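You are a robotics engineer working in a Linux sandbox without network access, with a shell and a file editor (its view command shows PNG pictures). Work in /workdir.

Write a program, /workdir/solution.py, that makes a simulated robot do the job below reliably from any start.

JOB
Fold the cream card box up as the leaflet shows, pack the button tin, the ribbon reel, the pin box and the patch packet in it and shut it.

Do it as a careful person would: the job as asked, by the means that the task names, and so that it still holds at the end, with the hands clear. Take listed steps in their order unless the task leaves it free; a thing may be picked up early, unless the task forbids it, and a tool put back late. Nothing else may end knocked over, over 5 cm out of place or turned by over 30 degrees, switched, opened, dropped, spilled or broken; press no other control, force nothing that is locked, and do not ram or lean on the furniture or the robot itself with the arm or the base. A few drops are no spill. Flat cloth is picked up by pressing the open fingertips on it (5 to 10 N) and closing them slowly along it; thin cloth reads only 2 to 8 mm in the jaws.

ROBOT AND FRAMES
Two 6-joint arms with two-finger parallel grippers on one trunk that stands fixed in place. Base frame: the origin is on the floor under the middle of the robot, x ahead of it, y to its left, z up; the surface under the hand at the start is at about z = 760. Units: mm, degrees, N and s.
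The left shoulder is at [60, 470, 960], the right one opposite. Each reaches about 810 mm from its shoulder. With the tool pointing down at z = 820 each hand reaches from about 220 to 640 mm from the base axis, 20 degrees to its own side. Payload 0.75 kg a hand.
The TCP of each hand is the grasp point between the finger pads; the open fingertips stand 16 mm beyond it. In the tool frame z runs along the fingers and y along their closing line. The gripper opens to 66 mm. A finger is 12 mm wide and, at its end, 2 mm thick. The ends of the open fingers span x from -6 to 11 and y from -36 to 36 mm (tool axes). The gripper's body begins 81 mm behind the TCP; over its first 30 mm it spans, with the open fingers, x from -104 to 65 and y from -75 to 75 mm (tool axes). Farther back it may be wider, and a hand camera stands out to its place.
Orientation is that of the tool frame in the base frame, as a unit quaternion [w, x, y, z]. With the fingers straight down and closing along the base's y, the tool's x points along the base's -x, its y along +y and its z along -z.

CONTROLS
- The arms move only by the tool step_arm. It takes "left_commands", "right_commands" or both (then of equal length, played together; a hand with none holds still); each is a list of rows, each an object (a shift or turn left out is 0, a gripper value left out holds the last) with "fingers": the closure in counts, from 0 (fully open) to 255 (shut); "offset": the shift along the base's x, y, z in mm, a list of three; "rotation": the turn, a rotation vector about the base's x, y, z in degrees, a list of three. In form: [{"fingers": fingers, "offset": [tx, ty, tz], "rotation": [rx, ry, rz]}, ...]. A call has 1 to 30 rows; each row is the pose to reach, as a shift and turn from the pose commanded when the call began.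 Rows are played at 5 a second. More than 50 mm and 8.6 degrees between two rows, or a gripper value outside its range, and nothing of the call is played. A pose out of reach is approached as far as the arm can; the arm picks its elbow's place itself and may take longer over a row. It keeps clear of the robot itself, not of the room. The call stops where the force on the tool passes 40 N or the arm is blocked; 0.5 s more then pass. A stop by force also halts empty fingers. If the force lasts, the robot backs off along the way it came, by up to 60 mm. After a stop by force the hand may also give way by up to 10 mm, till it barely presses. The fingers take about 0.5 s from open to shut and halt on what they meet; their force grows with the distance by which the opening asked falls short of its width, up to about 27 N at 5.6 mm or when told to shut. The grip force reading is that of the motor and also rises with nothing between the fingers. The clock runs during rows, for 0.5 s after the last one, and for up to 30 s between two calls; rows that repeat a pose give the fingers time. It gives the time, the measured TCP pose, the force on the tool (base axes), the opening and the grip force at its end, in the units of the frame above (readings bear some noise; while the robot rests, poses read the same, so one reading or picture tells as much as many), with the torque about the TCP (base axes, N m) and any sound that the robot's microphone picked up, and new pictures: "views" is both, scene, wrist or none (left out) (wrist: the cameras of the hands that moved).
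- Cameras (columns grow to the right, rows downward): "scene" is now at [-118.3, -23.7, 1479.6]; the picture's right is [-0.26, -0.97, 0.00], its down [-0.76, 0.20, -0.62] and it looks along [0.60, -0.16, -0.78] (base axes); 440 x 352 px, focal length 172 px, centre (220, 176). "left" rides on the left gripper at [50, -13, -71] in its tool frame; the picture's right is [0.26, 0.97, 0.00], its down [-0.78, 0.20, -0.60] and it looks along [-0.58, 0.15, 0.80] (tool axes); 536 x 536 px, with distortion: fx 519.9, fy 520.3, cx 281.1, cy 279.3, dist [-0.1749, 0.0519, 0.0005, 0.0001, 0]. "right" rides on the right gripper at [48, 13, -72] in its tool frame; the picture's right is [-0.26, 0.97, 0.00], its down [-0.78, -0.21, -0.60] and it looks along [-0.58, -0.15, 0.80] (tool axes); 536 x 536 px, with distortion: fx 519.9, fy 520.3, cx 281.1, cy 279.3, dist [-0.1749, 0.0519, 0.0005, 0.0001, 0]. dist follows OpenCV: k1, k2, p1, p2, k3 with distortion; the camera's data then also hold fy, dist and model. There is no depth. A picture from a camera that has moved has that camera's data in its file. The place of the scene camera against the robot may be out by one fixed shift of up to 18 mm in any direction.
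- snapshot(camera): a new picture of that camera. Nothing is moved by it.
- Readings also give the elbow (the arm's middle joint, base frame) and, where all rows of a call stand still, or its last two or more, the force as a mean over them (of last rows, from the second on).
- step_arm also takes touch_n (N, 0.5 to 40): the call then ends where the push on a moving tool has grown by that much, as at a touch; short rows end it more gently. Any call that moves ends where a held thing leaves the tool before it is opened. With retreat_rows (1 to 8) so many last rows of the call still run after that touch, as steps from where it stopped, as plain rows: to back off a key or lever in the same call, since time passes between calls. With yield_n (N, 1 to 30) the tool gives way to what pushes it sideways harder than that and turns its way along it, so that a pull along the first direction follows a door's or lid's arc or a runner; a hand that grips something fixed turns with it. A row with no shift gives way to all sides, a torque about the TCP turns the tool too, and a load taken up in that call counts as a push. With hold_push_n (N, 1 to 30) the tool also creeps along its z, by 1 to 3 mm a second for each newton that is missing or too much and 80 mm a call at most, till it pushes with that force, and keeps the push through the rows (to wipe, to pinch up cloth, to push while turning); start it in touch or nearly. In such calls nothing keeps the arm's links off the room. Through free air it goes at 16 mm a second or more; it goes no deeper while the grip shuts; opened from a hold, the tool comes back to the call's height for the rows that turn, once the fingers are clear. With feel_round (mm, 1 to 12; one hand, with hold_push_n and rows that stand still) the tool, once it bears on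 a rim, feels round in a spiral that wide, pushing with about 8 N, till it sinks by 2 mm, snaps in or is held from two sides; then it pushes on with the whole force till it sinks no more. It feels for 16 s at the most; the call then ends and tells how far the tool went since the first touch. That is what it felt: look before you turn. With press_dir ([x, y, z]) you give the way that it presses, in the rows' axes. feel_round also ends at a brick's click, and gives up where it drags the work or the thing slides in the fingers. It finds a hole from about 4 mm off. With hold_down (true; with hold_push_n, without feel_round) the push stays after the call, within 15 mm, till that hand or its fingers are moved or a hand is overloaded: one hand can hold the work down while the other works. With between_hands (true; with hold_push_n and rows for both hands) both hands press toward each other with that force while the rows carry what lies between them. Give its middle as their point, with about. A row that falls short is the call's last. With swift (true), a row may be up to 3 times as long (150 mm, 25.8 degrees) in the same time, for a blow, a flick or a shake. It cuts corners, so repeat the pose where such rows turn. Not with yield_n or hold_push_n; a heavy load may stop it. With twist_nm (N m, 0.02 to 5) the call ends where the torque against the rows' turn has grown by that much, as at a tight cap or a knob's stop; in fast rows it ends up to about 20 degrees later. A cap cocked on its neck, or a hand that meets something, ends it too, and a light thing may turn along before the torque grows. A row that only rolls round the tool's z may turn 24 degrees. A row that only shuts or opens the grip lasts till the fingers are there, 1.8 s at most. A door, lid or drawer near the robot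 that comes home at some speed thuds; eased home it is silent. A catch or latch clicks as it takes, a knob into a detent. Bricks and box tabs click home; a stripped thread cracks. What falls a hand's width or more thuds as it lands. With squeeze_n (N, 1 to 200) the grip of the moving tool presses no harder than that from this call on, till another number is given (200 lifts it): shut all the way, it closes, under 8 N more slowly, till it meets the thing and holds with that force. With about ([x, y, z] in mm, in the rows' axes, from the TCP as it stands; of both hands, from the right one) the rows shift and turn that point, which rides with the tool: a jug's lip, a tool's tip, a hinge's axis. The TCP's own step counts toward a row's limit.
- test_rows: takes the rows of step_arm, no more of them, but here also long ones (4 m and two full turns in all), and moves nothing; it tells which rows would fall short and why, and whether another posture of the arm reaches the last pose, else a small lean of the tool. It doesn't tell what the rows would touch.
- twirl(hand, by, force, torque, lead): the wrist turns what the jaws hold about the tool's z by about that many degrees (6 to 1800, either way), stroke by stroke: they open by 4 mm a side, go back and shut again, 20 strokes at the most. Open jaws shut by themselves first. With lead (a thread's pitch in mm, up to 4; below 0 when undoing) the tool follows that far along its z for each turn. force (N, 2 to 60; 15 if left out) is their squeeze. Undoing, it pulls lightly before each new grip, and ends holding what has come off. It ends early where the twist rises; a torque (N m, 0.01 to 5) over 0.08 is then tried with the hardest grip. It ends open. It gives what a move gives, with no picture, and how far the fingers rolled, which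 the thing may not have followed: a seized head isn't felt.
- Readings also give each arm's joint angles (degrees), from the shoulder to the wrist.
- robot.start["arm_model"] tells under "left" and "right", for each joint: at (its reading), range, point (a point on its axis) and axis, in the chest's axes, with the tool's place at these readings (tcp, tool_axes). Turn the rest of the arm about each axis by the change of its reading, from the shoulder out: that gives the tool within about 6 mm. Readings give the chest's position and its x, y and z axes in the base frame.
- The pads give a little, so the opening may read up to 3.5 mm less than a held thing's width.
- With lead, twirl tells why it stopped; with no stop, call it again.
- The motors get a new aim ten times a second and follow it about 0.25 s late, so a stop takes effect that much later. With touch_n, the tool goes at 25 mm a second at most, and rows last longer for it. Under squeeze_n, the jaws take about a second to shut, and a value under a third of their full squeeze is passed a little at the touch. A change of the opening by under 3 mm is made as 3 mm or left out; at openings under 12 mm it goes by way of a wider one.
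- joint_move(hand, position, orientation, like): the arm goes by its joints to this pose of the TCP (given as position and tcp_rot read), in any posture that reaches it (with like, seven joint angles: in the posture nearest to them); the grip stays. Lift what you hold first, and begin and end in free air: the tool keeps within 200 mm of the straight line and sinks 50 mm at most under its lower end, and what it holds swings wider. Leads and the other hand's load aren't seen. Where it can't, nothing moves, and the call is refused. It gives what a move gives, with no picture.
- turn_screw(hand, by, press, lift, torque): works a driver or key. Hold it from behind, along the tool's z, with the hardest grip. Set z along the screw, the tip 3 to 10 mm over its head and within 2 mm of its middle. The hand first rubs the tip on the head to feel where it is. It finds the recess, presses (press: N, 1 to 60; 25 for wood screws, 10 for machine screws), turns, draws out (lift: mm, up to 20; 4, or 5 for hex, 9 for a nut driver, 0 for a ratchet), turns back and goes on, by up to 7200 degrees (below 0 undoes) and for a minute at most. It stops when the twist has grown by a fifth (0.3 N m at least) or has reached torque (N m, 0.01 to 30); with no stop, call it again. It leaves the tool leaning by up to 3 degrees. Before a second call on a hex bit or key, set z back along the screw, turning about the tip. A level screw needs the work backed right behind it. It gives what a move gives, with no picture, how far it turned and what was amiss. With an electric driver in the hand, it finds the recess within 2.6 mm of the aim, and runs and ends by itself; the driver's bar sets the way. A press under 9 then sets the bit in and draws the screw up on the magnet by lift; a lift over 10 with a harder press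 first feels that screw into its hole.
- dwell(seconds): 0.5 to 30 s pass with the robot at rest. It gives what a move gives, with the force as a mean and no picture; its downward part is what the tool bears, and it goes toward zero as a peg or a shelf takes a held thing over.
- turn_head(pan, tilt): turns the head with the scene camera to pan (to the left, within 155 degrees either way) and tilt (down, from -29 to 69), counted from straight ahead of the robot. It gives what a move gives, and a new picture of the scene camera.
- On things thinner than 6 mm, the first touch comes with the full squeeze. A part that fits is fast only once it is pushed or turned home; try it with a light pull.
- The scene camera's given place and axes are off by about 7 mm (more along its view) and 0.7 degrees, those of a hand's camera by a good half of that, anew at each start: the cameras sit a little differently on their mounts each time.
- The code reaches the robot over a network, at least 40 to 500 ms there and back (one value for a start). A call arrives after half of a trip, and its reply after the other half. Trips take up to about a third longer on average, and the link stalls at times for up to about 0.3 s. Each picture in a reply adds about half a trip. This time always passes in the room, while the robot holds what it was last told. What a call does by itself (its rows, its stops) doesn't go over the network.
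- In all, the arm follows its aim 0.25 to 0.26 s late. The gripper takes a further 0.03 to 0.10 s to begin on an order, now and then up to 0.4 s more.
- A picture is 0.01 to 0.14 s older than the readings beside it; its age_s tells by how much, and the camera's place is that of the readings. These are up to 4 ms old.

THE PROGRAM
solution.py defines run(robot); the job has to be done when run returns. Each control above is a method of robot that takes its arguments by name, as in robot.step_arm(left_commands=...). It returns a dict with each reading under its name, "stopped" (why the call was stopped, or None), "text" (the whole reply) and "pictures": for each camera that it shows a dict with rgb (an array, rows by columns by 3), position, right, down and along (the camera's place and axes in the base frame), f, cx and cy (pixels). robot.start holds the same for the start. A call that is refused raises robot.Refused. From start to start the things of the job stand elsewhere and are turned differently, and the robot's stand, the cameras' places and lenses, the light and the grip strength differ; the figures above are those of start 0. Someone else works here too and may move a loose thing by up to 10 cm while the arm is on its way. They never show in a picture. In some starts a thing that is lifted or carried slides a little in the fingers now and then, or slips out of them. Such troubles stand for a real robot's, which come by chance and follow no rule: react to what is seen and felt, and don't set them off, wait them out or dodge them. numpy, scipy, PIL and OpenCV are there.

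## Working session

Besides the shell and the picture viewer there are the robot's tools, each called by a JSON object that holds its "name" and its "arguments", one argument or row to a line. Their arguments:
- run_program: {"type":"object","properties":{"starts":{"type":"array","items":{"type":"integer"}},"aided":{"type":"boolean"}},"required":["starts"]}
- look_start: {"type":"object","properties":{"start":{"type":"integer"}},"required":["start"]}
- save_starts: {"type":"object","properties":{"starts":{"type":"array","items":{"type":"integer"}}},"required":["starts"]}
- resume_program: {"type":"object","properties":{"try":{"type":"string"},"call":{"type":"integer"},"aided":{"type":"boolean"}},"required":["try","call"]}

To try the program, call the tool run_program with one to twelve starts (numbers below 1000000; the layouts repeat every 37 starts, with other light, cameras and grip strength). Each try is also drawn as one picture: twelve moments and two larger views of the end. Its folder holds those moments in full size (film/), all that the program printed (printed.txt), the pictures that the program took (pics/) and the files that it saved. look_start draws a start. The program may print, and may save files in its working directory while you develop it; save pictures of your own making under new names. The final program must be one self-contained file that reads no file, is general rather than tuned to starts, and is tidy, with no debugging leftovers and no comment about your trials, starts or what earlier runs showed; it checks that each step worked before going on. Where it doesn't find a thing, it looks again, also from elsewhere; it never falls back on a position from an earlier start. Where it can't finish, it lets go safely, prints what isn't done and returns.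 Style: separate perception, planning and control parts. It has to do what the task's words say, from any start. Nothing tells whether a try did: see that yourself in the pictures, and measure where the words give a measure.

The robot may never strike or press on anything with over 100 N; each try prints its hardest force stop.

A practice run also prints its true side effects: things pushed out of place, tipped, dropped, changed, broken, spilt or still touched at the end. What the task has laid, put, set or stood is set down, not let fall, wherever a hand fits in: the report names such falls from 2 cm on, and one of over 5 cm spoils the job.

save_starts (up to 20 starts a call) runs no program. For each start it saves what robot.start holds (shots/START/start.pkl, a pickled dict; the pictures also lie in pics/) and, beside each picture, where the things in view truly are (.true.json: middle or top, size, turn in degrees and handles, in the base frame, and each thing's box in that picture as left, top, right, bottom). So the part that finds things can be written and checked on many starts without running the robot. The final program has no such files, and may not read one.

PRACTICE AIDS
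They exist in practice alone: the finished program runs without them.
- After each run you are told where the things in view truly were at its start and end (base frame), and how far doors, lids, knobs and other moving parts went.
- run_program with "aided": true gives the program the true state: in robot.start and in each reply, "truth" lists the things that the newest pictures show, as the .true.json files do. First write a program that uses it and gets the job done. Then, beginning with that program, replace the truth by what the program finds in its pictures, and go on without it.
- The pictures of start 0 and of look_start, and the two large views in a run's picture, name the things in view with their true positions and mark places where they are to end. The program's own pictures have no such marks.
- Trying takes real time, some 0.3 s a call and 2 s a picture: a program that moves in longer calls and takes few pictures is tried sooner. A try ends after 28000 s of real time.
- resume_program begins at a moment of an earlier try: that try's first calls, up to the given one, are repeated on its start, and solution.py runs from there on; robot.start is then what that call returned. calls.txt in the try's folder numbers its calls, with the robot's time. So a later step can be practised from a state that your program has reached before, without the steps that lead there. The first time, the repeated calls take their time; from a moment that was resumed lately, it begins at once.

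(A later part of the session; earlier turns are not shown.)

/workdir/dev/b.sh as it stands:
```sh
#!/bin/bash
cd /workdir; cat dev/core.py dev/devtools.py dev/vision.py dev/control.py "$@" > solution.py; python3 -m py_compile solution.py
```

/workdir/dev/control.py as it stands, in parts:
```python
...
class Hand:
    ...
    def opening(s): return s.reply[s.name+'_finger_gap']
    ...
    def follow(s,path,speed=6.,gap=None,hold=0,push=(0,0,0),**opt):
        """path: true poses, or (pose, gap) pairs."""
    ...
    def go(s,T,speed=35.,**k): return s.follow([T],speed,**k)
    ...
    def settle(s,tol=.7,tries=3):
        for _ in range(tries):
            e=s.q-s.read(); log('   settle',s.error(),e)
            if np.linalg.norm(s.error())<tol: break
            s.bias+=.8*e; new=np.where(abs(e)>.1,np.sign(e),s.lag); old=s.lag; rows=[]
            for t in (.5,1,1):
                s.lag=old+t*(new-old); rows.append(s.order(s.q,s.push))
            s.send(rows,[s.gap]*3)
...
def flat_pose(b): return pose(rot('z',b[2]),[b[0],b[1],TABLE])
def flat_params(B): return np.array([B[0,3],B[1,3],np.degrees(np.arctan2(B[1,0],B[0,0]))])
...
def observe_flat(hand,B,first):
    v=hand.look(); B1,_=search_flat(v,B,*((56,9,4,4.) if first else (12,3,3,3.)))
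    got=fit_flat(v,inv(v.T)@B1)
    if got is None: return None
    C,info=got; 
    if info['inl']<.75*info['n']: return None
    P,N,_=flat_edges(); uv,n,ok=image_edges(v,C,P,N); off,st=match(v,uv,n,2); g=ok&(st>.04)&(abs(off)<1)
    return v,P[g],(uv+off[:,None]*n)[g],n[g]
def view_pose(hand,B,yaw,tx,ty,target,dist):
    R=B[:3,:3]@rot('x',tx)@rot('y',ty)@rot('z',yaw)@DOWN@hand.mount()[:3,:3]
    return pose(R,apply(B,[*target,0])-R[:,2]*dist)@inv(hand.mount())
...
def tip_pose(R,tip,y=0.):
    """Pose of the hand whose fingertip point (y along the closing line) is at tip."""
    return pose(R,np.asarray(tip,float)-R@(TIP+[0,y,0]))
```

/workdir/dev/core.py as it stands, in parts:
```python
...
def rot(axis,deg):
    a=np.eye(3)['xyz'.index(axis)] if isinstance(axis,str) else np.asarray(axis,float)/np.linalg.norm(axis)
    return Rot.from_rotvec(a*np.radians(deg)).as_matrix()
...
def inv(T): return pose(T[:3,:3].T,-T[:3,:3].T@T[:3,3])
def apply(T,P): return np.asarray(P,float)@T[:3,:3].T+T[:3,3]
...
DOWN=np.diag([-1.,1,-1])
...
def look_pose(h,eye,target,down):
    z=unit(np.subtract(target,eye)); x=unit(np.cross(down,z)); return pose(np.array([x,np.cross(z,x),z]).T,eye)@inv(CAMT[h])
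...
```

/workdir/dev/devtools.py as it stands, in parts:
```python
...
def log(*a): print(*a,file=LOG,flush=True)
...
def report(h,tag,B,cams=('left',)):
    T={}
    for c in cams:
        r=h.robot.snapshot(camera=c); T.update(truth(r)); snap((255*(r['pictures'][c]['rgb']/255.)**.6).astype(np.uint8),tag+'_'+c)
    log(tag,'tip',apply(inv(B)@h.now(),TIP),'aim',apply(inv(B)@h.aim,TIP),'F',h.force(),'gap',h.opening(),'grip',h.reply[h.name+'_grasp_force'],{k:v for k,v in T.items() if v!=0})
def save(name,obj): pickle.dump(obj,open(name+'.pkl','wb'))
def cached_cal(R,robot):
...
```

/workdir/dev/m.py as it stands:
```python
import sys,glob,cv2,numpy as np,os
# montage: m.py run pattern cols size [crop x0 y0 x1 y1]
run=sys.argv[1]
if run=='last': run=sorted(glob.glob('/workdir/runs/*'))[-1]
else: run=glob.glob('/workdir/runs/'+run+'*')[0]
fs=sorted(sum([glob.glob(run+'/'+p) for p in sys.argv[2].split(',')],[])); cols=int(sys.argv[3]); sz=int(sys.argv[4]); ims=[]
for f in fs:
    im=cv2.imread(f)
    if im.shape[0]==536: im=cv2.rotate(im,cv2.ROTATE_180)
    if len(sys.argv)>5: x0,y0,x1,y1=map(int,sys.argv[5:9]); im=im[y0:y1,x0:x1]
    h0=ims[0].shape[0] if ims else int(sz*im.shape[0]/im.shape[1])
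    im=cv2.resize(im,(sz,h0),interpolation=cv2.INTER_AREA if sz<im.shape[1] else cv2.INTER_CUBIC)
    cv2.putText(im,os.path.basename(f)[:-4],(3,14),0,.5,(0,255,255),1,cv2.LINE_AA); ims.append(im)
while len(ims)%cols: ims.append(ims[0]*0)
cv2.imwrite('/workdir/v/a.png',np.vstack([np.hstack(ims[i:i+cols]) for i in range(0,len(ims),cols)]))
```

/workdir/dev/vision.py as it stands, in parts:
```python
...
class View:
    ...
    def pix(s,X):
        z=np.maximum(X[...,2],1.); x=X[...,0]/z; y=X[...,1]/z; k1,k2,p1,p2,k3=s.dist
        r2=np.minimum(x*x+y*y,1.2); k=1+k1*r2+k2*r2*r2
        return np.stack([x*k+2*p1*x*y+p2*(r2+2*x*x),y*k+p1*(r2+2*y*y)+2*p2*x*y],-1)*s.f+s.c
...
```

View /workdir/v/a.png

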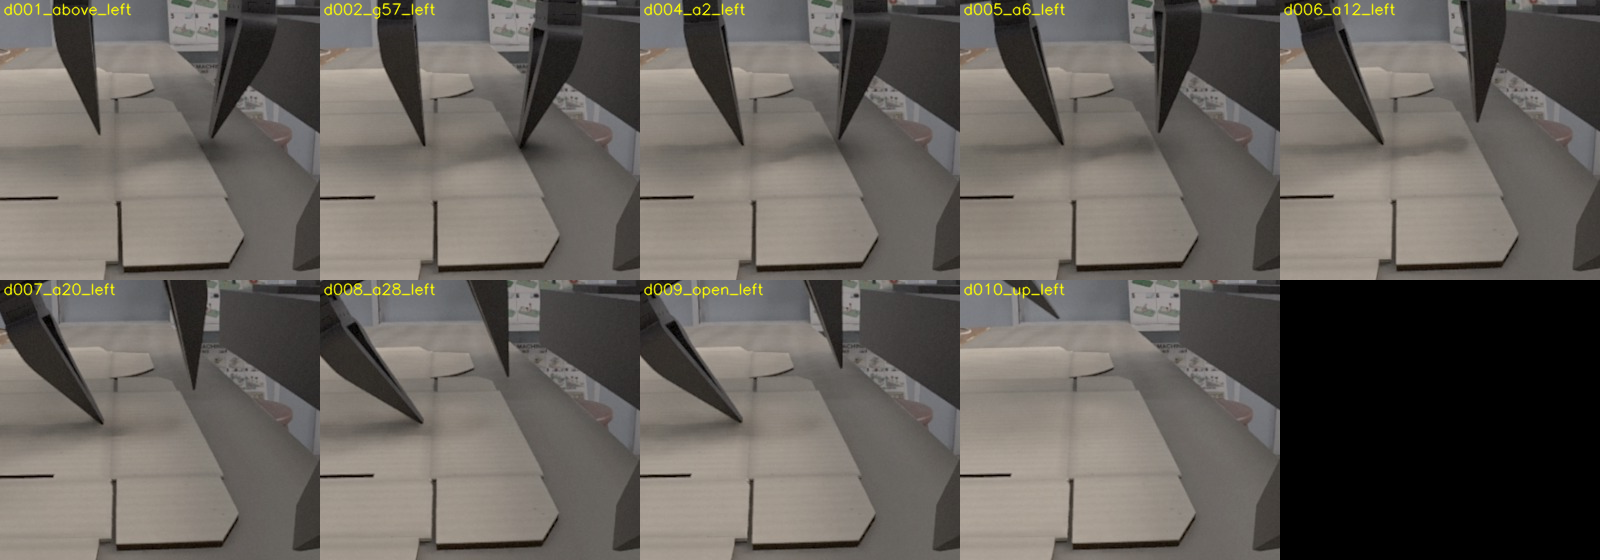

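```bash
cd /workdir; cat > dev/e4.py <<'EOF'
def run(robot):
    R=Hand(robot,'right'); L=Hand(robot,'left')
    B=cached_cal(R,robot)
    L.go(look_pose('left',apply(B,[-110,300,90]),apply(B,[-110,0,10]),[0,0,1]))
    tilt=lambda a: B[:3,:3]@rot('y',a)@rot('z',90)@DOWN
    inner=np.array([-96.5+8,0,3.]); dn=[0,0,-16]
    def P(a,g,dz=0,dx=0): return (tip_pose(tilt(a),apply(B,inner+[dx,0,dz]),-g/2),g)
    R.follow([P(-1.5,66,60)],30); R.follow([P(-1.5,66,14)],8); R.settle(); R.follow([P(-1.5,66,6)],2); R.settle(); report(R,'above',B,('left',))
    R.follow([P(-1.5,66,0)],1.5,hold=2); report(R,'dz0',B,())
    R.follow([P(-1.5,66,0)],1.5,hold=10,push=dn); report(R,'push',B,())
    R.follow([P(-1.5,59,0)],1,hold=3,push=dn); report(R,'g59',B,('left',))
    R.follow([(P(-1.5,58,0)[0],0)],1,hold=6,push=dn,squeeze_n=6); report(R,'sq',B,('left',))
    for a in (2,6,12,20,28):
        R.follow([(P(a,57)[0],0)],2,hold=0,push=dn); report(R,'a%d'%a,B,('left',))
    R.gap=66
    R.follow([P(28,66)],2,hold=3,push=dn); report(R,'open',B,('left',))
    R.follow([P(28,66,60)],10,hold=2); report(R,'up',B,('left',))
    save('trace',TRACE)
EOF
dev/b.sh dev/e4.py; ls dev/cache*
```

```text
dev/cache_395_300_1001.pkl
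```

{"name": "run_program", "arguments": {
  "starts": [19],
  "aided": true
}}

```text
start 19: the program ran to its end; ended at 45 s after 28 calls; force stops 0; side effects: none; picture: runs/011_start19/film.png
truly, at the start (base frame, mm): cream card box middle [395.0, -300.0, 761.0], turned 180.0 degrees; button tin middle [425.0, 136.0, 774.0], turned -106.0 degrees; cream card box inside top [395.0, -302.0, 763.0], turned 180.0 degrees; ribbon reel middle [319.0, 77.0, 774.0], turned -106.0 degrees; pin box middle [402.0, 53.0, 773.0], turned -106.0 degrees; patch packet middle [342.0, 160.0, 774.0], turned -106.0 degrees; cream card box left side middle [517.0, -300.0, 761.0], turned to -0.0 degrees (shut 90.0, open 0.0); cream card box front wall middle [395.0, -183.0, 761.0], turned to -0.0 degrees (shut 90.0, open 0.0); cream card box back wall middle [395.0, -418.0, 761.0], turned to -0.0 degrees (shut 90.0, open 0.0); cream card box left front ear middle [517.0, -183.0, 761.0], turned to -0.0 degrees (shut 90.0, open 0.0); cream card box wall top middle [395.0, -154.0, 761.0], turned to 0.0 degrees (shut 90.0, open 0.0); cream card box left back ear middle [517.0, -417.0, 761.0], turned to 0.0 degrees (shut 90.0, open 0.0); cream card box right side middle [273.0, -300.0, 761.0], turned to 0.0 degrees (shut 90.0, open 0.0); leaflet middle [673.0, -370.0, 893.0], turned -97.0 degrees; cream card box inner wall middle [395.0, -126.0, 761.0], turned to 0.0 degrees (shut 90.0, open 0.0); wooden tray middle [372.0, 107.0, 766.0], turned -106.0 degrees
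truly, at the end (base frame, mm): cream card box middle [391.0, -298.0, 762.0], turned -179.0 degrees; button tin middle [425.0, 136.0, 774.0], turned -106.0 degrees; cream card box inside top [391.0, -299.0, 763.0], turned -179.0 degrees; ribbon reel middle [319.0, 77.0, 774.0], turned -106.0 degrees; pin box middle [402.0, 53.0, 773.0], turned -106.0 degrees; patch packet middle [342.0, 160.0, 774.0], turned -106.0 degrees; cream card box right side middle [269.0, -299.0, 762.0], turned to 0.9 degrees (shut 90.0, open 0.0); cream card box right front ear middle [268.0, -181.0, 762.0], turned to -0.0 degrees (shut 90.0, open 0.0); cream card box inner wall middle [390.0, -123.0, 762.0], turned to -0.0 degrees (shut 90.0, open 0.0); cream card box wall top middle [390.0, -152.0, 762.0], turned to -0.0 degrees (shut 90.0, open 0.0); cream card box front wall middle [390.0, -180.0, 762.0], turned to 0.0 degrees (shut 90.0, open 0.0); cream card box right back ear middle [270.0, -416.0, 762.0], turned to 0.0 degrees (shut 90.0, open 0.0); cream card box back wall middle [392.0, -415.0, 762.0], turned to 0.0 degrees (shut 90.0, open 0.0); wooden tray middle [372.0, 107.0, 766.0], turned -106.0 degrees; cream card box left front ear middle [512.0, -179.0, 762.0], turned to 0.0 degrees (shut 90.0, open 0.0); cream card box left side middle [513.0, -297.0, 761.0], turned to -0.0 degrees (shut 90.0, open 0.0)
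truly, parts that move: cream card box left side turns from 90 (shut) to 0 (open) degrees: -0 at the start, -0 to -0 on the way, -0 at the end; cream card box front wall turns from 90 (shut) to 0 (open) degrees: -0 at the start, -0 to -0 on the way, 0 at the end; cream card box back wall turns from 90 (shut) to 0 (open) degrees: -0 at the start, -0 to -0 on the way, 0 at the end; cream card box left front ear turns from 90 (shut) to 0 (open) degrees: -0 at the start, -0 to -0 on the way, 0 at the end; cream card box wall top turns from 90 (shut) to 0 (open) degrees: 0 at the start, 0 to 0 on the way, -0 at the end; cream card box left back ear turns from 90 (shut) to 0 (open) degrees: 0 at the start, 0 to 0 on the way, 0 at the end; cream card box right side turns from 90 (shut) to 0 (open) degrees: 0 at the start, 0 to 1.1 on the way, 0.9 at the end; cream card box inner wall turns from 90 (shut) to 0 (open) degrees: 0 at the start, 0 to 0 on the way, -0 at the end
```

```bash
cd /workdir; grep -v settle $(ls -d runs/* | tail -1)/log.txt; python3 dev/m.py last 'd*_left.jpg' 5 320 120 120 440 400
```

```text
above tip [-121.2   -0.3    7.9] aim [-121.5   -0.     8.1] F [0.4 1.  0.4] gap 66.1 grip 0.0 {'box': ([395.0, -300.0, 761.0], 0.0, 0)}
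dz0 tip [-121.8   -0.1    2.2] aim [-121.5   -0.     2.1] F [0.8 0.3 1.2] gap 66.1 grip 0.1 {}
push tip [-122.3   -1.     0.6] aim [-121.5   -0.     2.1] F [-1.8 -1.2 13.8] gap 65.9 grip 0.2 {}
g59 tip [-119.8   -0.8    1.1] aim [-118.    -0.     2.2] F [-3.2 -2.6 14.1] gap 59.2 grip 0.0 {'box': ([394.0, -300.0, 761.0], 0.0, 0)}
sq tip [-118.7   -0.5    1. ] aim [-117.5    0.     2.2] F [-4.1 -2.9 13.6] gap 56.9 grip 6.3 {'box': ([394.0, -300.0, 761.0], 0.0, 0), 'side-': 0.3}
a2 tip [-116.6   -0.7    2.7] aim [-117.   -0.    4.] F [ 1.2 -1.2  5.8] gap 45.0 grip 0.1 {'box': ([392.0, -300.0, 761.0], 0.0, 0), 'side-': 1.1}
a6 tip [-119.9   -1.5    3.1] aim [-116.8   -0.     6. ] F [-0.9  0.3  0.4] gap 19.1 grip 0.4 {'box': ([385.0, -299.0, 762.0], 1.0, 0), 'side-': 0.9}
a12 tip [-120.4   -1.2    5.2] aim [-116.4   -0.     8.9] F [-3.2 -1.4  1.1] gap 0.0 grip 18.5 {'box': ([385.0, -299.0, 762.0], 1.0, 0), 'side-': 0.9}
a20 tip [-119.    -0.5    9.1] aim [-115.3   -0.    12.7] F [-2.3 -0.8  0.3] gap 0.0 grip 18.4 {'box': ([385.0, -299.0, 762.0], 1.0, 0), 'side-': 0.9}
a28 tip [-115.8   -0.3   12.7] aim [-113.7    0.    16.4] F [-2.1 -1.4  0.5] gap 0.0 grip 18.9 {'box': ([385.0, -299.0, 762.0], 1.0, 0), 'side-': 0.9}
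open tip [-118.7    2.4   18. ] aim [-117.6    0.    18.5] F [2.5 1.7 1. ] gap 65.7 grip 0.0 {'box': ([391.0, -298.0, 761.0], 1.0, 0), 'side-': 0.9}
up tip [-119.2    2.1   79. ] aim [-117.6   -0.    78.5] F [-0.6  0.2 -2. ] gap 65.9 grip 0.0 {'box': ([391.0, -298.0, 762.0], 1.0, 0), 'side-': 0.9}
```

View /workdir/v/a.png

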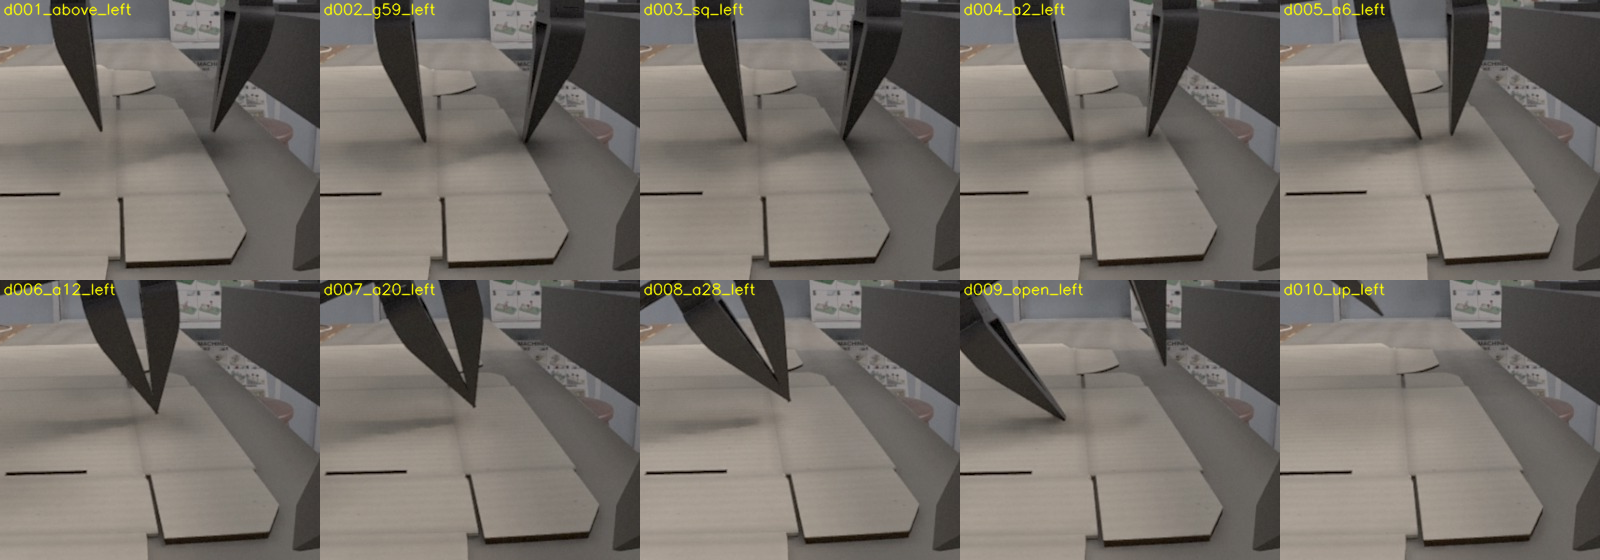

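```bash
cd /workdir; cat >> dev/control.py <<'EOF'
def relocate(hand,B):
    hand.go(view_pose(hand,B,15,0,25,(0,0),330),hold=2)
    v,P,tgt,n=observe_flat(hand,B,False)
    sol=least_squares(lambda b:((v.pix(apply(inv(v.T)@flat_pose(b),P))-tgt)*n).sum(1),flat_params(B),loss='cauchy')
    return flat_pose(sol.x)
EOF
sed -i 's/    T={}\n    for c in cams/X/; s/^    T={}$/    T=truth(h.reply)/' dev/devtools.py
cat > dev/e4.py <<'EOF'
def run(robot):
    R=Hand(robot,'right'); L=Hand(robot,'left')
    B=cached_cal(R,robot)
    L.go(look_pose('left',apply(B,[-130,300,70]),apply(B,[-130,0,10]),[0,0,1]))
    tilt=lambda a: B[:3,:3]@rot('y',a)@rot('z',90)@DOWN
    inner=np.array([-96.5+8,0,3.])
    def P(a,g,dz=0,dx=0): return (tip_pose(tilt(a),apply(B,inner+[dx,0,dz]),-g/2),g)
    for sq,push,a0,sp,steps in ((10,25,-2.5,1,(-1.5,-.5,.5,1.5,3,5,8)),(10,25,-2.5,8,(12,)),(16,30,-2.5,3,(12,)),(4,20,-2.5,3,(12,))):
        dn=[0,0,-push]; log('--- trial',sq,push,a0,sp)
        R.follow([P(a0,66,60)],30); R.follow([P(a0,66,14)],8); R.settle(); R.follow([P(a0,66,6)],2); R.settle(); report(R,'above',B,('left',))
        R.follow([P(a0,66,0)],1.5,hold=1); R.follow([P(a0,60,0)],1,hold=2)
        R.follow([P(a0,60,0)],1.5,hold=int(push/2)+1,push=dn); report(R,'push',B,())
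        R.follow([(P(a0,57,0)[0],0)],5,gap=0,hold=5,push=dn,squeeze_n=sq); report(R,'sq',B,())
        for a in steps:
            R.follow([(P(a,56)[0],0)],sp,hold=0,push=dn); report(R,'a%.1f'%a,B,())
            if R.opening()<45: break
        report(R,'end',B)
        R.follow([(P(a,56,20)[0],66)],5,gap=66,hold=2); R.follow([P(a,66,60)],20); report(R,'up',B,())
        B=relocate(R,B)
EOF
dev/b.sh dev/e4.py
```

```text
(no output)
```

{"name": "run_program", "arguments": {
  "starts": [19],
  "aided": true
}}

```text
start 19: the program ran to its end; ended at 141 s after 85 calls; force stops 0; side effects: none; picture: runs/012_start19/film.png
truly, at the start (base frame, mm): cream card box middle [395.0, -300.0, 761.0], turned 180.0 degrees; button tin middle [425.0, 136.0, 774.0], turned -106.0 degrees; cream card box inside top [395.0, -302.0, 763.0], turned 180.0 degrees; ribbon reel middle [319.0, 77.0, 774.0], turned -106.0 degrees; pin box middle [402.0, 53.0, 773.0], turned -106.0 degrees; patch packet middle [342.0, 160.0, 774.0], turned -106.0 degrees; cream card box left side middle [517.0, -300.0, 761.0], turned to -0.0 degrees (shut 90.0, open 0.0); cream card box front wall middle [395.0, -183.0, 761.0], turned to -0.0 degrees (shut 90.0, open 0.0); cream card box back wall middle [395.0, -418.0, 761.0], turned to -0.0 degrees (shut 90.0, open 0.0); cream card box left front ear middle [517.0, -183.0, 761.0], turned to -0.0 degrees (shut 90.0, open 0.0); cream card box wall top middle [395.0, -154.0, 761.0], turned to 0.0 degrees (shut 90.0, open 0.0); cream card box left back ear middle [517.0, -417.0, 761.0], turned to 0.0 degrees (shut 90.0, open 0.0); cream card box right side middle [273.0, -300.0, 761.0], turned to 0.0 degrees (shut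 90.0, open 0.0); leaflet middle [673.0, -370.0, 893.0], turned -97.0 degrees; cream card box inner wall middle [395.0, -126.0, 761.0], turned to 0.0 degrees (shut 90.0, open 0.0); wooden tray middle [372.0, 107.0, 766.0], turned -106.0 degrees
truly, at the end (base frame, mm): cream card box middle [403.0, -301.0, 762.0], turned 179.0 degrees; cream card box inside top [402.0, -302.0, 763.0], turned 179.0 degrees; ribbon reel middle [319.0, 77.0, 774.0], turned -106.0 degrees; patch packet middle [342.0, 160.0, 774.0], turned -106.0 degrees; cream card box right front ear middle [282.0, -182.0, 763.0], turned to -0.0 degrees (shut 90.0, open 0.0); cream card box inner wall middle [404.0, -126.0, 762.0], turned to 0.0 degrees (shut 90.0, open 0.0); cream card box wall top middle [404.0, -154.0, 762.0], turned to -0.0 degrees (shut 90.0, open 0.0); cream card box front wall middle [404.0, -183.0, 762.0], turned to 0.0 degrees (shut 90.0, open 0.0); cream card box right side middle [280.0, -299.0, 763.0], turned to 2.9 degrees (shut 90.0, open 0.0); wooden tray middle [372.0, 107.0, 766.0], turned -106.0 degrees; cream card box right back ear middle [279.0, -416.0, 763.0], turned to 0.0 degrees (shut 90.0, open 0.0); cream card box left front ear middle [526.0, -184.0, 762.0], turned to 0.0 degrees (shut 90.0, open 0.0); cream card box back wall middle [401.0, -418.0, 762.0], turned to 0.0 degrees (shut 90.0, open 0.0); cream card box left side middle [525.0, -302.0, 762.0], turned to 0.0 degrees (shut 90.0, open 0.0); cream card box left back ear middle [523.0, -419.0, 762.0], turned to 0.0 degrees (shut 90.0, open 0.0); cream card box lid middle [400.0, -530.0, 762.0], turned to -0.0 degrees (shut 90.0, open 0.0)
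truly, parts that move: cream card box left side turns from 90 (shut) to 0 (open) degrees: -0 at the start, -0 to -0 on the way, 0 at the end; cream card box front wall turns from 90 (shut) to 0 (open) degrees: -0 at the start, -0 to -0 on the way, 0 at the end; cream card box back wall turns from 90 (shut) to 0 (open) degrees: -0 at the start, -0 to -0 on the way, 0 at the end; cream card box left front ear turns from 90 (shut) to 0 (open) degrees: -0 at the start, -0 to -0 on the way, 0 at the end; cream card box wall top turns from 90 (shut) to 0 (open) degrees: 0 at the start, 0 to 0 on the way, -0 at the end; cream card box left back ear turns from 90 (shut) to 0 (open) degrees: 0 at the start, 0 to 0 on the way, 0 at the end; cream card box right side turns from 90 (shut) to 0 (open) degrees: 0 at the start, 0 to 18 on the way, 2.9 at the end; cream card box inner wall turns from 90 (shut) to 0 (open) degrees: 0 at the start, 0 to 0 on the way, 0 at the end
```

```bash
cd /workdir; grep -v settle $(ls -d runs/* | tail -1)/log.txt; python3 dev/m.py last 'd*end_left.jpg' 4 320 120 120 440 400
```

```text
--- trial 10 25 -2.5 1
above tip [-122.    -0.1    6.5] aim [-121.5    0.     7.6] F [-0.8 -2.3  1.2] gap 66.1 grip 0.0 {'box': ([395.0, -300.0, 761.0], 0.0, 0)}
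push tip [-119.4   -0.2    0.3] aim [-118.5   -0.     1.7] F [-3.  -1.1 19.8] gap 61.6 grip 0.1 {'box': ([396.0, -301.0, 761.0], 0.0, 0)}
sq tip [-117.6   -0.2    0.4] aim [-117.     0.     1.8] F [-3.4 -2.5 20.1] gap 57.1 grip 9.2 {'box': ([395.0, -301.0, 761.0], 0.0, 0), 'side-': 0.2}
a-1.5 tip [-117.7   -0.2    0.8] aim [-116.5   -0.     2.3] F [-2.6 -2.1 19.4] gap 57.1 grip 9.3 {'box': ([395.0, -301.0, 761.0], 0.0, 0), 'side-': 1.0}
a-0.5 tip [-117.7   -0.2    1.3] aim [-116.5    0.     2.8] F [-2.8 -2.8 17.4] gap 57.1 grip 9.0 {'box': ([395.0, -301.0, 761.0], 0.0, 0), 'side-': 2.3}
a0.5 tip [-117.6   -0.3    1.8] aim [-116.5    0.     3.2] F [-4.  -2.6 21.5] gap 57.1 grip 8.6 {'box': ([395.0, -301.0, 761.0], 0.0, 0), 'side-': 3.5}
a1.5 tip [-117.6   -0.1    2.3] aim [-116.5    0.     3.7] F [-4.5 -3.  21. ] gap 56.9 grip 8.4 {'box': ([395.0, -301.0, 761.0], 0.0, 0), 'side-': 4.6}
a3.0 tip [-117.7   -0.     2.9] aim [-116.5   -0.     4.5] F [-3.5 -2.1 20.2] gap 56.9 grip 8.3 {'box': ([395.0, -301.0, 761.0], 0.0, 0), 'side-': 6.1}
a5.0 tip [-117.7   -0.2    3.8] aim [-116.4    0.     5.4] F [-3.6 -2.9 19.1] gap 56.9 grip 8.0 {'box': ([395.0, -301.0, 761.0], 0.0, 0), 'side-': 8.2}
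a8.0 tip [-117.3   -0.1    5.8] aim [-116.2   -0.     6.9] F [-4.3 -3.  21.8] gap 56.5 grip 9.9 {'box': ([395.0, -301.0, 761.0], 0.0, 0), 'side-': 12.1}
end tip [-117.3   -0.1    5.8] aim [-116.2   -0.     6.9] F [-4.3 -3.  21.8] gap 56.5 grip 9.9 {'box': ([395.0, -301.0, 761.0], 0.0, 0), 'side-': 12.1}
up tip [-123.5   -1.5   64.4] aim [-121.2    0.    67.6] F [-1.5 -1.  -2.2] gap 65.5 grip 0.1 {'box': ([397.0, -301.0, 762.0], 0.0, 0)}
--- trial 10 25 -2.5 8
above tip [-122.7    0.6    8.4] aim [-121.5   -0.     7.6] F [ 2.3  0.6 -2.6] gap 65.5 grip 0.1 {'box': ([397.0, -301.0, 762.0], 0.0, 0)}
push tip [-119.3   -1.7    0.4] aim [-118.5   -0.     1.7] F [-2.9 -2.2 16.1] gap 59.2 grip 0.0 {'box': ([397.0, -301.0, 761.0], 0.0, 0)}
sq tip [-118.3   -1.6    0.6] aim [-117.     0.     1.8] F [-3.6 -2.5 16.2] gap 56.3 grip 9.3 {'box': ([397.0, -301.0, 761.0], 0.0, 0), 'side-': 0.1}
a12.0 tip [-117.6   -1.4    7.7] aim [-115.9    0.     8.8] F [-4.2 -3.8 16.2] gap 55.6 grip 9.4 {'box': ([397.0, -301.0, 761.0], 0.0, 0), 'side-': 16.5}
end tip [-117.6   -1.4    7.7] aim [-115.9    0.     8.8] F [-4.2 -3.8 16.2] gap 55.6 grip 9.4 {'box': ([397.0, -301.0, 761.0], 0.0, 0), 'side-': 16.5}
up tip [-122.5    0.3   68.2] aim [-120.8   -0.    69.9] F [-0.4  0.1 -1.1] gap 65.7 grip 0.0 {'box': ([399.0, -301.0, 762.0], 0.0, 0), 'side-': 1.1}
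--- trial 16 30 -2.5 3
above tip [-121.3    0.5    7.2] aim [-121.5   -0.     7.6] F [0.7 0.8 2. ] gap 65.7 grip 0.1 {'box': ([399.0, -301.0, 762.0], 0.0, 0), 'side-': 1.1}
push tip [-117.5   -1.1    0.2] aim [-118.5    0.     1.7] F [-1.2  0.1 15.1] gap 59.6 grip 0.1 {'box': ([399.0, -301.0, 761.0], 0.0, 0), 'side-': 1.1}
sq tip [-117.6   -1.1    0.4] aim [-117.    -0.     1.8] F [-4.9 -1.7 20. ] gap 57.8 grip 14.6 {'box': ([399.0, -301.0, 761.0], 0.0, 0), 'side-': 1.3}
a12.0 tip [-117.    -0.9    7.8] aim [-115.9   -0.     8.8] F [-5.7 -2.7 20.4] gap 57.1 grip 14.5 {'box': ([399.0, -300.0, 761.0], 0.0, 0), 'side-': 17.7}
end tip [-117.    -0.9    7.8] aim [-115.9   -0.     8.8] F [-5.7 -2.7 20.4] gap 57.1 grip 14.5 {'box': ([399.0, -300.0, 761.0], 0.0, 0), 'side-': 17.8}
up tip [-122.3   -2.    67.1] aim [-120.8   -0.    69.9] F [-0.2 -0.5 -3.1] gap 66.1 grip 0.0 {'box': ([400.0, -301.0, 762.0], 0.0, 0), 'side-': 2.1}
--- trial 4 20 -2.5 3
above tip [-123.    -1.     6.6] aim [-121.5    0.     7.6] F [ 0.1 -0.4  0.7] gap 66.1 grip 0.0 {'box': ([400.0, -301.0, 762.0], 0.0, 0), 'side-': 2.1}
push tip [-119.8   -1.7    0.4] aim [-118.5    0.     1.7] F [-2.1 -0.6 12.7] gap 58.9 grip 0.2 {'box': ([400.0, -301.0, 761.0], 0.0, 0), 'side-': 2.1}
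sq tip [-119.3   -1.7    0.5] aim [-117.    -0.     1.8] F [-1.8 -0.7 11.5] gap 54.5 grip 6.6 {'box': ([400.0, -301.0, 761.0], 0.0, 0), 'side-': 2.3}
a12.0 tip [-118.6   -1.4    7.7] aim [-115.9   -0.     8.8] F [-2.6 -2.5 11.1] gap 54.0 grip 4.7 {'box': ([400.0, -301.0, 761.0], 0.0, 0), 'side-': 18.0}
end tip [-118.6   -1.4    7.7] aim [-115.9   -0.     8.8] F [-2.6 -2.5 11.1] gap 54.0 grip 4.7 {'box': ([400.0, -301.0, 761.0], 0.0, 0), 'side-': 18.0}
up tip [-123.1   -1.3   70. ] aim [-120.8    0.    69.9] F [-0.1 -0.1 -2.4] gap 66.1 grip 0.1 {'box': ([403.0, -301.0, 762.0], -1.0, 0), 'side-': 2.9}
```

```bash
cd /workdir; ls; ls dev; wc -l dev/*.py; cat dev/b.sh
```

```text
__pycache__
dev
pics
runs
shots
solution.py
start0
v
006_start19.pkl
006_start21.pkl
an1.py
an2.py
b.sh
cache_395_300_1001.pkl
cal1.py
cal2.py
control.py
core.py
devtools.py
e1.py
e2.py
e3.py
e4.py
e5.py
fing.py
hinges.py
m.py
rect0.py
rect1.py
vision.py
vt.py
   13 dev/an1.py
   16 dev/an2.py
   14 dev/cal1.py
   48 dev/cal2.py
  110 dev/control.py
   48 dev/core.py
   32 dev/devtools.py
   24 dev/e1.py
   33 dev/e2.py
   32 dev/e3.py
   19 dev/e4.py
   15 dev/e5.py
   21 dev/fing.py
   15 dev/hinges.py
   15 dev/m.py
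   16 dev/rect0.py
   35 dev/rect1.py
  130 dev/vision.py
   21 dev/vt.py
  657 total
#!/bin/bash
cd /workdir; cat dev/core.py dev/devtools.py dev/vision.py dev/control.py "$@" > solution.py; python3 -m py_compile solution.py
```

```bash
cd /workdir; cat dev/core.py dev/control.py
```

```text
import numpy as np, cv2
from scipy.spatial.transform import Rotation as Rot
np.set_printoptions(precision=1,suppress=True,linewidth=200)
def rot(axis,deg):
    a=np.eye(3)['xyz'.index(axis)] if isinstance(axis,str) else np.asarray(axis,float)/np.linalg.norm(axis)
    return Rot.from_rotvec(a*np.radians(deg)).as_matrix()
def pose(R=None,p=(0,0,0)):
    T=np.eye(4)
    if R is not None: T[:3,:3]=R
    T[:3,3]=p; return T
def inv(T): return pose(T[:3,:3].T,-T[:3,:3].T@T[:3,3])
def apply(T,P): return np.asarray(P,float)@T[:3,:3].T+T[:3,3]
def rotvec(R): return Rot.from_matrix(R).as_rotvec(degrees=True)
def from_rotvec(v): return Rot.from_rotvec(np.asarray(v,float),degrees=True).as_matrix()
def turn_about(axis,point,deg):
    R=rot(axis,deg); p=np.asarray(point,float); return pose(R,p-R@p)
def blend(A,B,t):
    return pose(from_rotvec(t*rotvec(B[:3,:3]@A[:3,:3].T))@A[:3,:3],A[:3,3]+t*(B[:3,3]-A[:3,3]))
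def unit(v): v=np.asarray(v,float); return v/np.linalg.norm(v)
DOWN=np.diag([-1.,1,-1])
SH={'left':np.array([60,470,960.]),'right':np.array([60,-470,960.])}
LIM=np.array([[-175,175],[-104,70],[2,178],[-175,175],[-105,126],[-175,175]],float)
def joints_of(reply,h):
    q=np.array(reply[h+'_joint angles'],float)[[0,1,3,4,5,6]]
    return q*([-1,1,1,-1,1,-1] if h=='left' else 1)
def fk(h,q,frames=False):
    T=pose(None,SH[h]); F=[]
    for ax,a,off in zip('zyyzyz',q,([0,0,0],[59.5,0,300],[0,0,200],[0,0,100],[0,0,104.8],[0,0,95.1])):
        T=T@pose(rot(ax,a)); F.append(T); T=T@pose(None,off)
    return (T,F) if frames else T
def ik(h,T):
    w=T[:3,3]-199.9*T[:3,2]-SH[h]; r=np.hypot(w[0],w[1]); d=np.linalg.norm(w); L1=np.hypot(59.5,300); L2=300; b=np.degrees(np.arctan2(59.5,300))
    c=(d*d-L1*L1-L2*L2)/(2*L1*L2)
    if abs(c)>1: return None
    e=np.arccos(c); q1=np.degrees(np.arctan2(w[1],w[0]))
    q2=np.degrees(np.arctan2(r,w[2])-np.arctan2(L2*np.sin(e),L1+L2*np.cos(e)))-b; q3=np.degrees(e)+b
    M=(rot('z',q1)@rot('y',q2+q3)).T@T[:3,:3]
    q5=np.degrees(np.arccos(np.clip(M[2,2],-1,1))); q4=np.degrees(np.arctan2(M[1,2],M[0,2])); q6=np.degrees(np.arctan2(M[2,1],-M[2,0]))
    return np.array([q1,q2,q3,q4,q5,q6])
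CAM={'right':(np.array([48.6,13.3,-73.4]),np.array([[-0.2565,0.9665,0],[-0.776,-0.206,-0.596],[-0.576,-0.153,0.803]]).T),
     'left':(np.array([48.8,-13.2,-72.4]),np.array([[0.2565,0.9665,0],[-0.776,0.206,-0.596],[-0.576,0.153,0.803]]).T)}
def ortho(R):
    u,_,vt=np.linalg.svd(R); return u@vt
CAMT={h:pose(ortho(R),p) for h,(p,R) in CAM.items()}
def look_pose(h,eye,target,down):
    z=unit(np.subtract(target,eye)); x=unit(np.cross(down,z)); return pose(np.array([x,np.cross(z,x),z]).T,eye)@inv(CAMT[h])
def tcp_of(reply,h):
    q=reply[h+'_tcp_rot']; return pose(Rot.from_quat([q[1],q[2],q[3],q[0]]).as_matrix(),reply[h+'_position'])
TABLE=760.
TIP=np.array([2.9,0,16.7])
GIVE=np.array([.14,.14,.13,.3,.28,.3])
def gravity(h,q):
    _,F=fk(h,q,True); tq=np.zeros(6)
    for k,c,m in ((1,[20,0,200],.8),(2,[0,0,100],.33),(3,[0,0,60],.4),(4,[0,0,45],.12),(5,[-15,0,15],.75)):
        p=apply(F[k],c)
        for j in range(1,k+1):
            a=F[j][:3,'xyz'.index('zyyzyz'[j])]; d=p-F[j][:3,3]; tq[j]+=9.81e-3*m*(d[0]*a[1]-d[1]*a[0])
    return tq
def dead_band(g): return np.array([.18,.2+.085*abs(g[1]),.33,.2,.23,.15])
def counts(gap): return float(np.clip((65.9-gap)/.2595,0,255)) if gap>0 else 255.
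def jacobian(h,q,point):
    _,F=fk(h,q,True); A=[F[j][:3,'xyz'.index('zyyzyz'[j])] for j in range(6)]
    return np.array([np.r_[np.cross(a,point-f[:3,3]),a] for a,f in zip(A,F)]).T
class Hand:
    def __init__(s,robot,name):
        s.robot=robot; s.name=name; s.cal=np.zeros(18); s.lag=np.zeros(6); s.bias=np.zeros(6); s.push=np.zeros(3)
        s.reply=robot.start; s.q=s.read(); s.cmd=fk(name,s.q-GIVE*gravity(name,s.q)); s.gap=66.; s.calibrated=False
    def base(s,cal=None): return twist((s.cal if cal is None else cal)[12:],SH[s.name])
    def mount(s,cal=None): return CAMT[s.name]@twist((s.cal if cal is None else cal)[6:12],np.zeros(3))
    def true(s,q,cal=None): return s.base(cal)@fk(s.name,q+(s.cal if cal is None else cal)[:6])
    def joints(s,T):
        q=ik(s.name,inv(s.base())@T); return None if q is None else q-s.cal[:6]
    def reaches(s,T,margin=3.):
        q=s.joints(T); return q is not None and bool(np.all((q>LIM[:,0]+margin)&(q<LIM[:,1]-margin))) and q[2]>22 and q[4]>12
    def read(s): return ik(s.name,tcp_of(s.reply,s.name))
    def now(s): return s.true(s.read())
    def opening(s): return s.reply[s.name+'_finger_gap']
    def force(s): return np.array(s.reply.get(s.name+'_mean force',s.reply[s.name+'_wrist_force']))
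    def send(s,Ts,gaps,**opt):
        for k in range(0,len(Ts),30):
            rows=[dict(offset=[float(v) for v in T[:3,3]-s.cmd[:3,3]],rotation=[float(v) for v in rotvec(T[:3,:3]@s.cmd[:3,:3].T)],fingers=counts(g)) for T,g in zip(Ts[k:k+30],gaps[k:k+30])]
            s.reply=s.robot.step_arm(**{s.name+'_commands':rows},**opt); s.cmd=Ts[k:k+30][-1]
            trace(s)
            if s.reply['stopped']: log('STOP',s.reply['stopped']); return False
        return True
    @property
    def aim(s): return s.true(s.q)
    def order(s,q,push):
        g=gravity(s.name,q); s.lag=np.clip(s.lag+10*(q-s.q),-1,1); s.q=q
        tq=jacobian(s.name,q,apply(fk(s.name,q),TIP))[:3].T@push/1000
        return fk(s.name,q+GIVE*(tq-g)+s.lag*dead_band(g)+s.bias)
    def follow(s,path,speed=6.,gap=None,hold=0,push=(0,0,0),**opt):
        """path: true poses, or (pose, gap) pairs."""
        Ts=[]; gaps=[]; push=np.asarray(push,float)
        if gap is not None: s.gap=gap
        for w in path:
            T,g=w if isinstance(w,tuple) else (w,s.gap); A=s.aim
            n=int(max(1,np.ceil(np.linalg.norm(T[:3,3]-A[:3,3])/speed),np.ceil(np.linalg.norm(rotvec(T[:3,:3]@A[:3,:3].T))/min(7.,speed*.6))))
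            for i in range(1,n+1):
                s.push=s.push+np.clip(push-s.push,-2,2)
                Ts.append(s.order(s.joints(blend(A,T,i/n)),s.push)); gaps.append(s.gap+(g-s.gap)*i/n)
            s.gap=g
        for _ in range(hold):
            s.push=s.push+np.clip(push-s.push,-2,2); Ts.append(s.order(s.q,s.push)); gaps.append(s.gap)
        return s.send(Ts,gaps,**opt)
    def go(s,T,speed=35.,**k): return s.follow([T],speed,**k)
    def error(s): return apply(s.now(),TIP)-apply(s.aim,TIP)
    def settle(s,tol=.7,tries=3):
        for _ in range(tries):
            e=s.q-s.read(); log('   settle',s.error(),e)
            if np.linalg.norm(s.error())<tol: break
            s.bias+=.8*e; new=np.where(abs(e)>.1,np.sign(e),s.lag); old=s.lag; rows=[]
            for t in (.5,1,1):
                s.lag=old+t*(new-old); rows.append(s.order(s.q,s.push))
            s.send(rows,[s.gap]*3)
    def look(s):
        r=s.robot.snapshot(camera=s.name); s.shot=r
        v=View(r['pictures'][s.name],s.name,s.opening(),s.mount() if s.calibrated else None); v.q=s.read(); v.T=s.true(v.q)@s.mount(); return v
def flat_pose(b): return pose(rot('z',b[2]),[b[0],b[1],TABLE])
def flat_params(B): return np.array([B[0,3],B[1,3],np.degrees(np.arctan2(B[1,0],B[0,0]))])
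CAL_SD=np.array([1.5,.5,.5,3,1.5,3, .4,.4,.4,3,3,4, .3,.3,.3,1,1,1])
def bundle(hand,obs,b,free_box=True):
    def res(x):
        B=flat_pose(x[18:] if free_box else b); r=[]
        for v,P,tgt,n in obs:
            r.append(((v.pix(apply(inv(hand.true(v.q,x[:18])@hand.mount(x[:18]))@B,P))-tgt)*n).sum(1)*np.sqrt(25/len(P))/.5)
        return np.concatenate(r+[x[:18]/CAL_SD,(x[18:]-b)/[30,30,5]])
    sol=least_squares(res,np.r_[hand.cal,b],x_scale=np.r_[CAL_SD,3,3,1]); hand.cal=sol.x[:18]
    return sol.x[18:] if free_box else b,np.sqrt(np.mean(sol.fun[:-21]**2))
def observe_flat(hand,B,first):
    v=hand.look(); B1,_=search_flat(v,B,*((56,9,4,4.) if first else (12,3,3,3.)))
    got=fit_flat(v,inv(v.T)@B1)
    if got is None: return None
    C,info=got; 
    if info['inl']<.75*info['n']: return None
    P,N,_=flat_edges(); uv,n,ok=image_edges(v,C,P,N); off,st=match(v,uv,n,2); g=ok&(st>.04)&(abs(off)<1)
    return v,P[g],(uv+off[:,None]*n)[g],n[g]
def view_pose(hand,B,yaw,tx,ty,target,dist):
    R=B[:3,:3]@rot('x',tx)@rot('y',ty)@rot('z',yaw)@DOWN@hand.mount()[:3,:3]
    return pose(R,apply(B,[*target,0])-R[:,2]*dist)@inv(hand.mount())
def calibrate(hand,B):
    obs=[]; b=flat_params(B)
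    for k,(yaw,tx,ty,tgt,d) in enumerate([(15,0,25,(20,-10),400),(15,0,25,(20,-200),380),(-40,-25,0,(0,-150),300),(-70,-10,-15,(-20,-60),320),(-20,20,10,(0,50),280),(50,-20,30,(0,60),280),(100,-30,0,(0,40),330),(100,15,-10,(0,80),260)]):
        T=view_pose(hand,flat_pose(b),yaw,tx,ty,tgt,d)
        if not hand.reaches(T): log('skip',k); continue
        hand.go(T,hold=2)
        o=observe_flat(hand,flat_pose(b),len(obs)<2)
        if o: obs.append(o); b,rms=bundle(hand,obs,b); pass
    hand.calibrated=True
    return flat_pose(b)
def tip_pose(R,tip,y=0.):
    """Pose of the hand whose fingertip point (y along the closing line) is at tip."""
    return pose(R,np.asarray(tip,float)-R@(TIP+[0,y,0]))
def relocate(hand,B):
    hand.go(view_pose(hand,B,15,0,25,(0,0),330),hold=2)
    v,P,tgt,n=observe_flat(hand,B,False)
    sol=least_squares(lambda b:((v.pix(apply(inv(v.T)@flat_pose(b),P))-tgt)*n).sum(1),flat_params(B),loss='cauchy')
    return flat_pose(sol.x)
```

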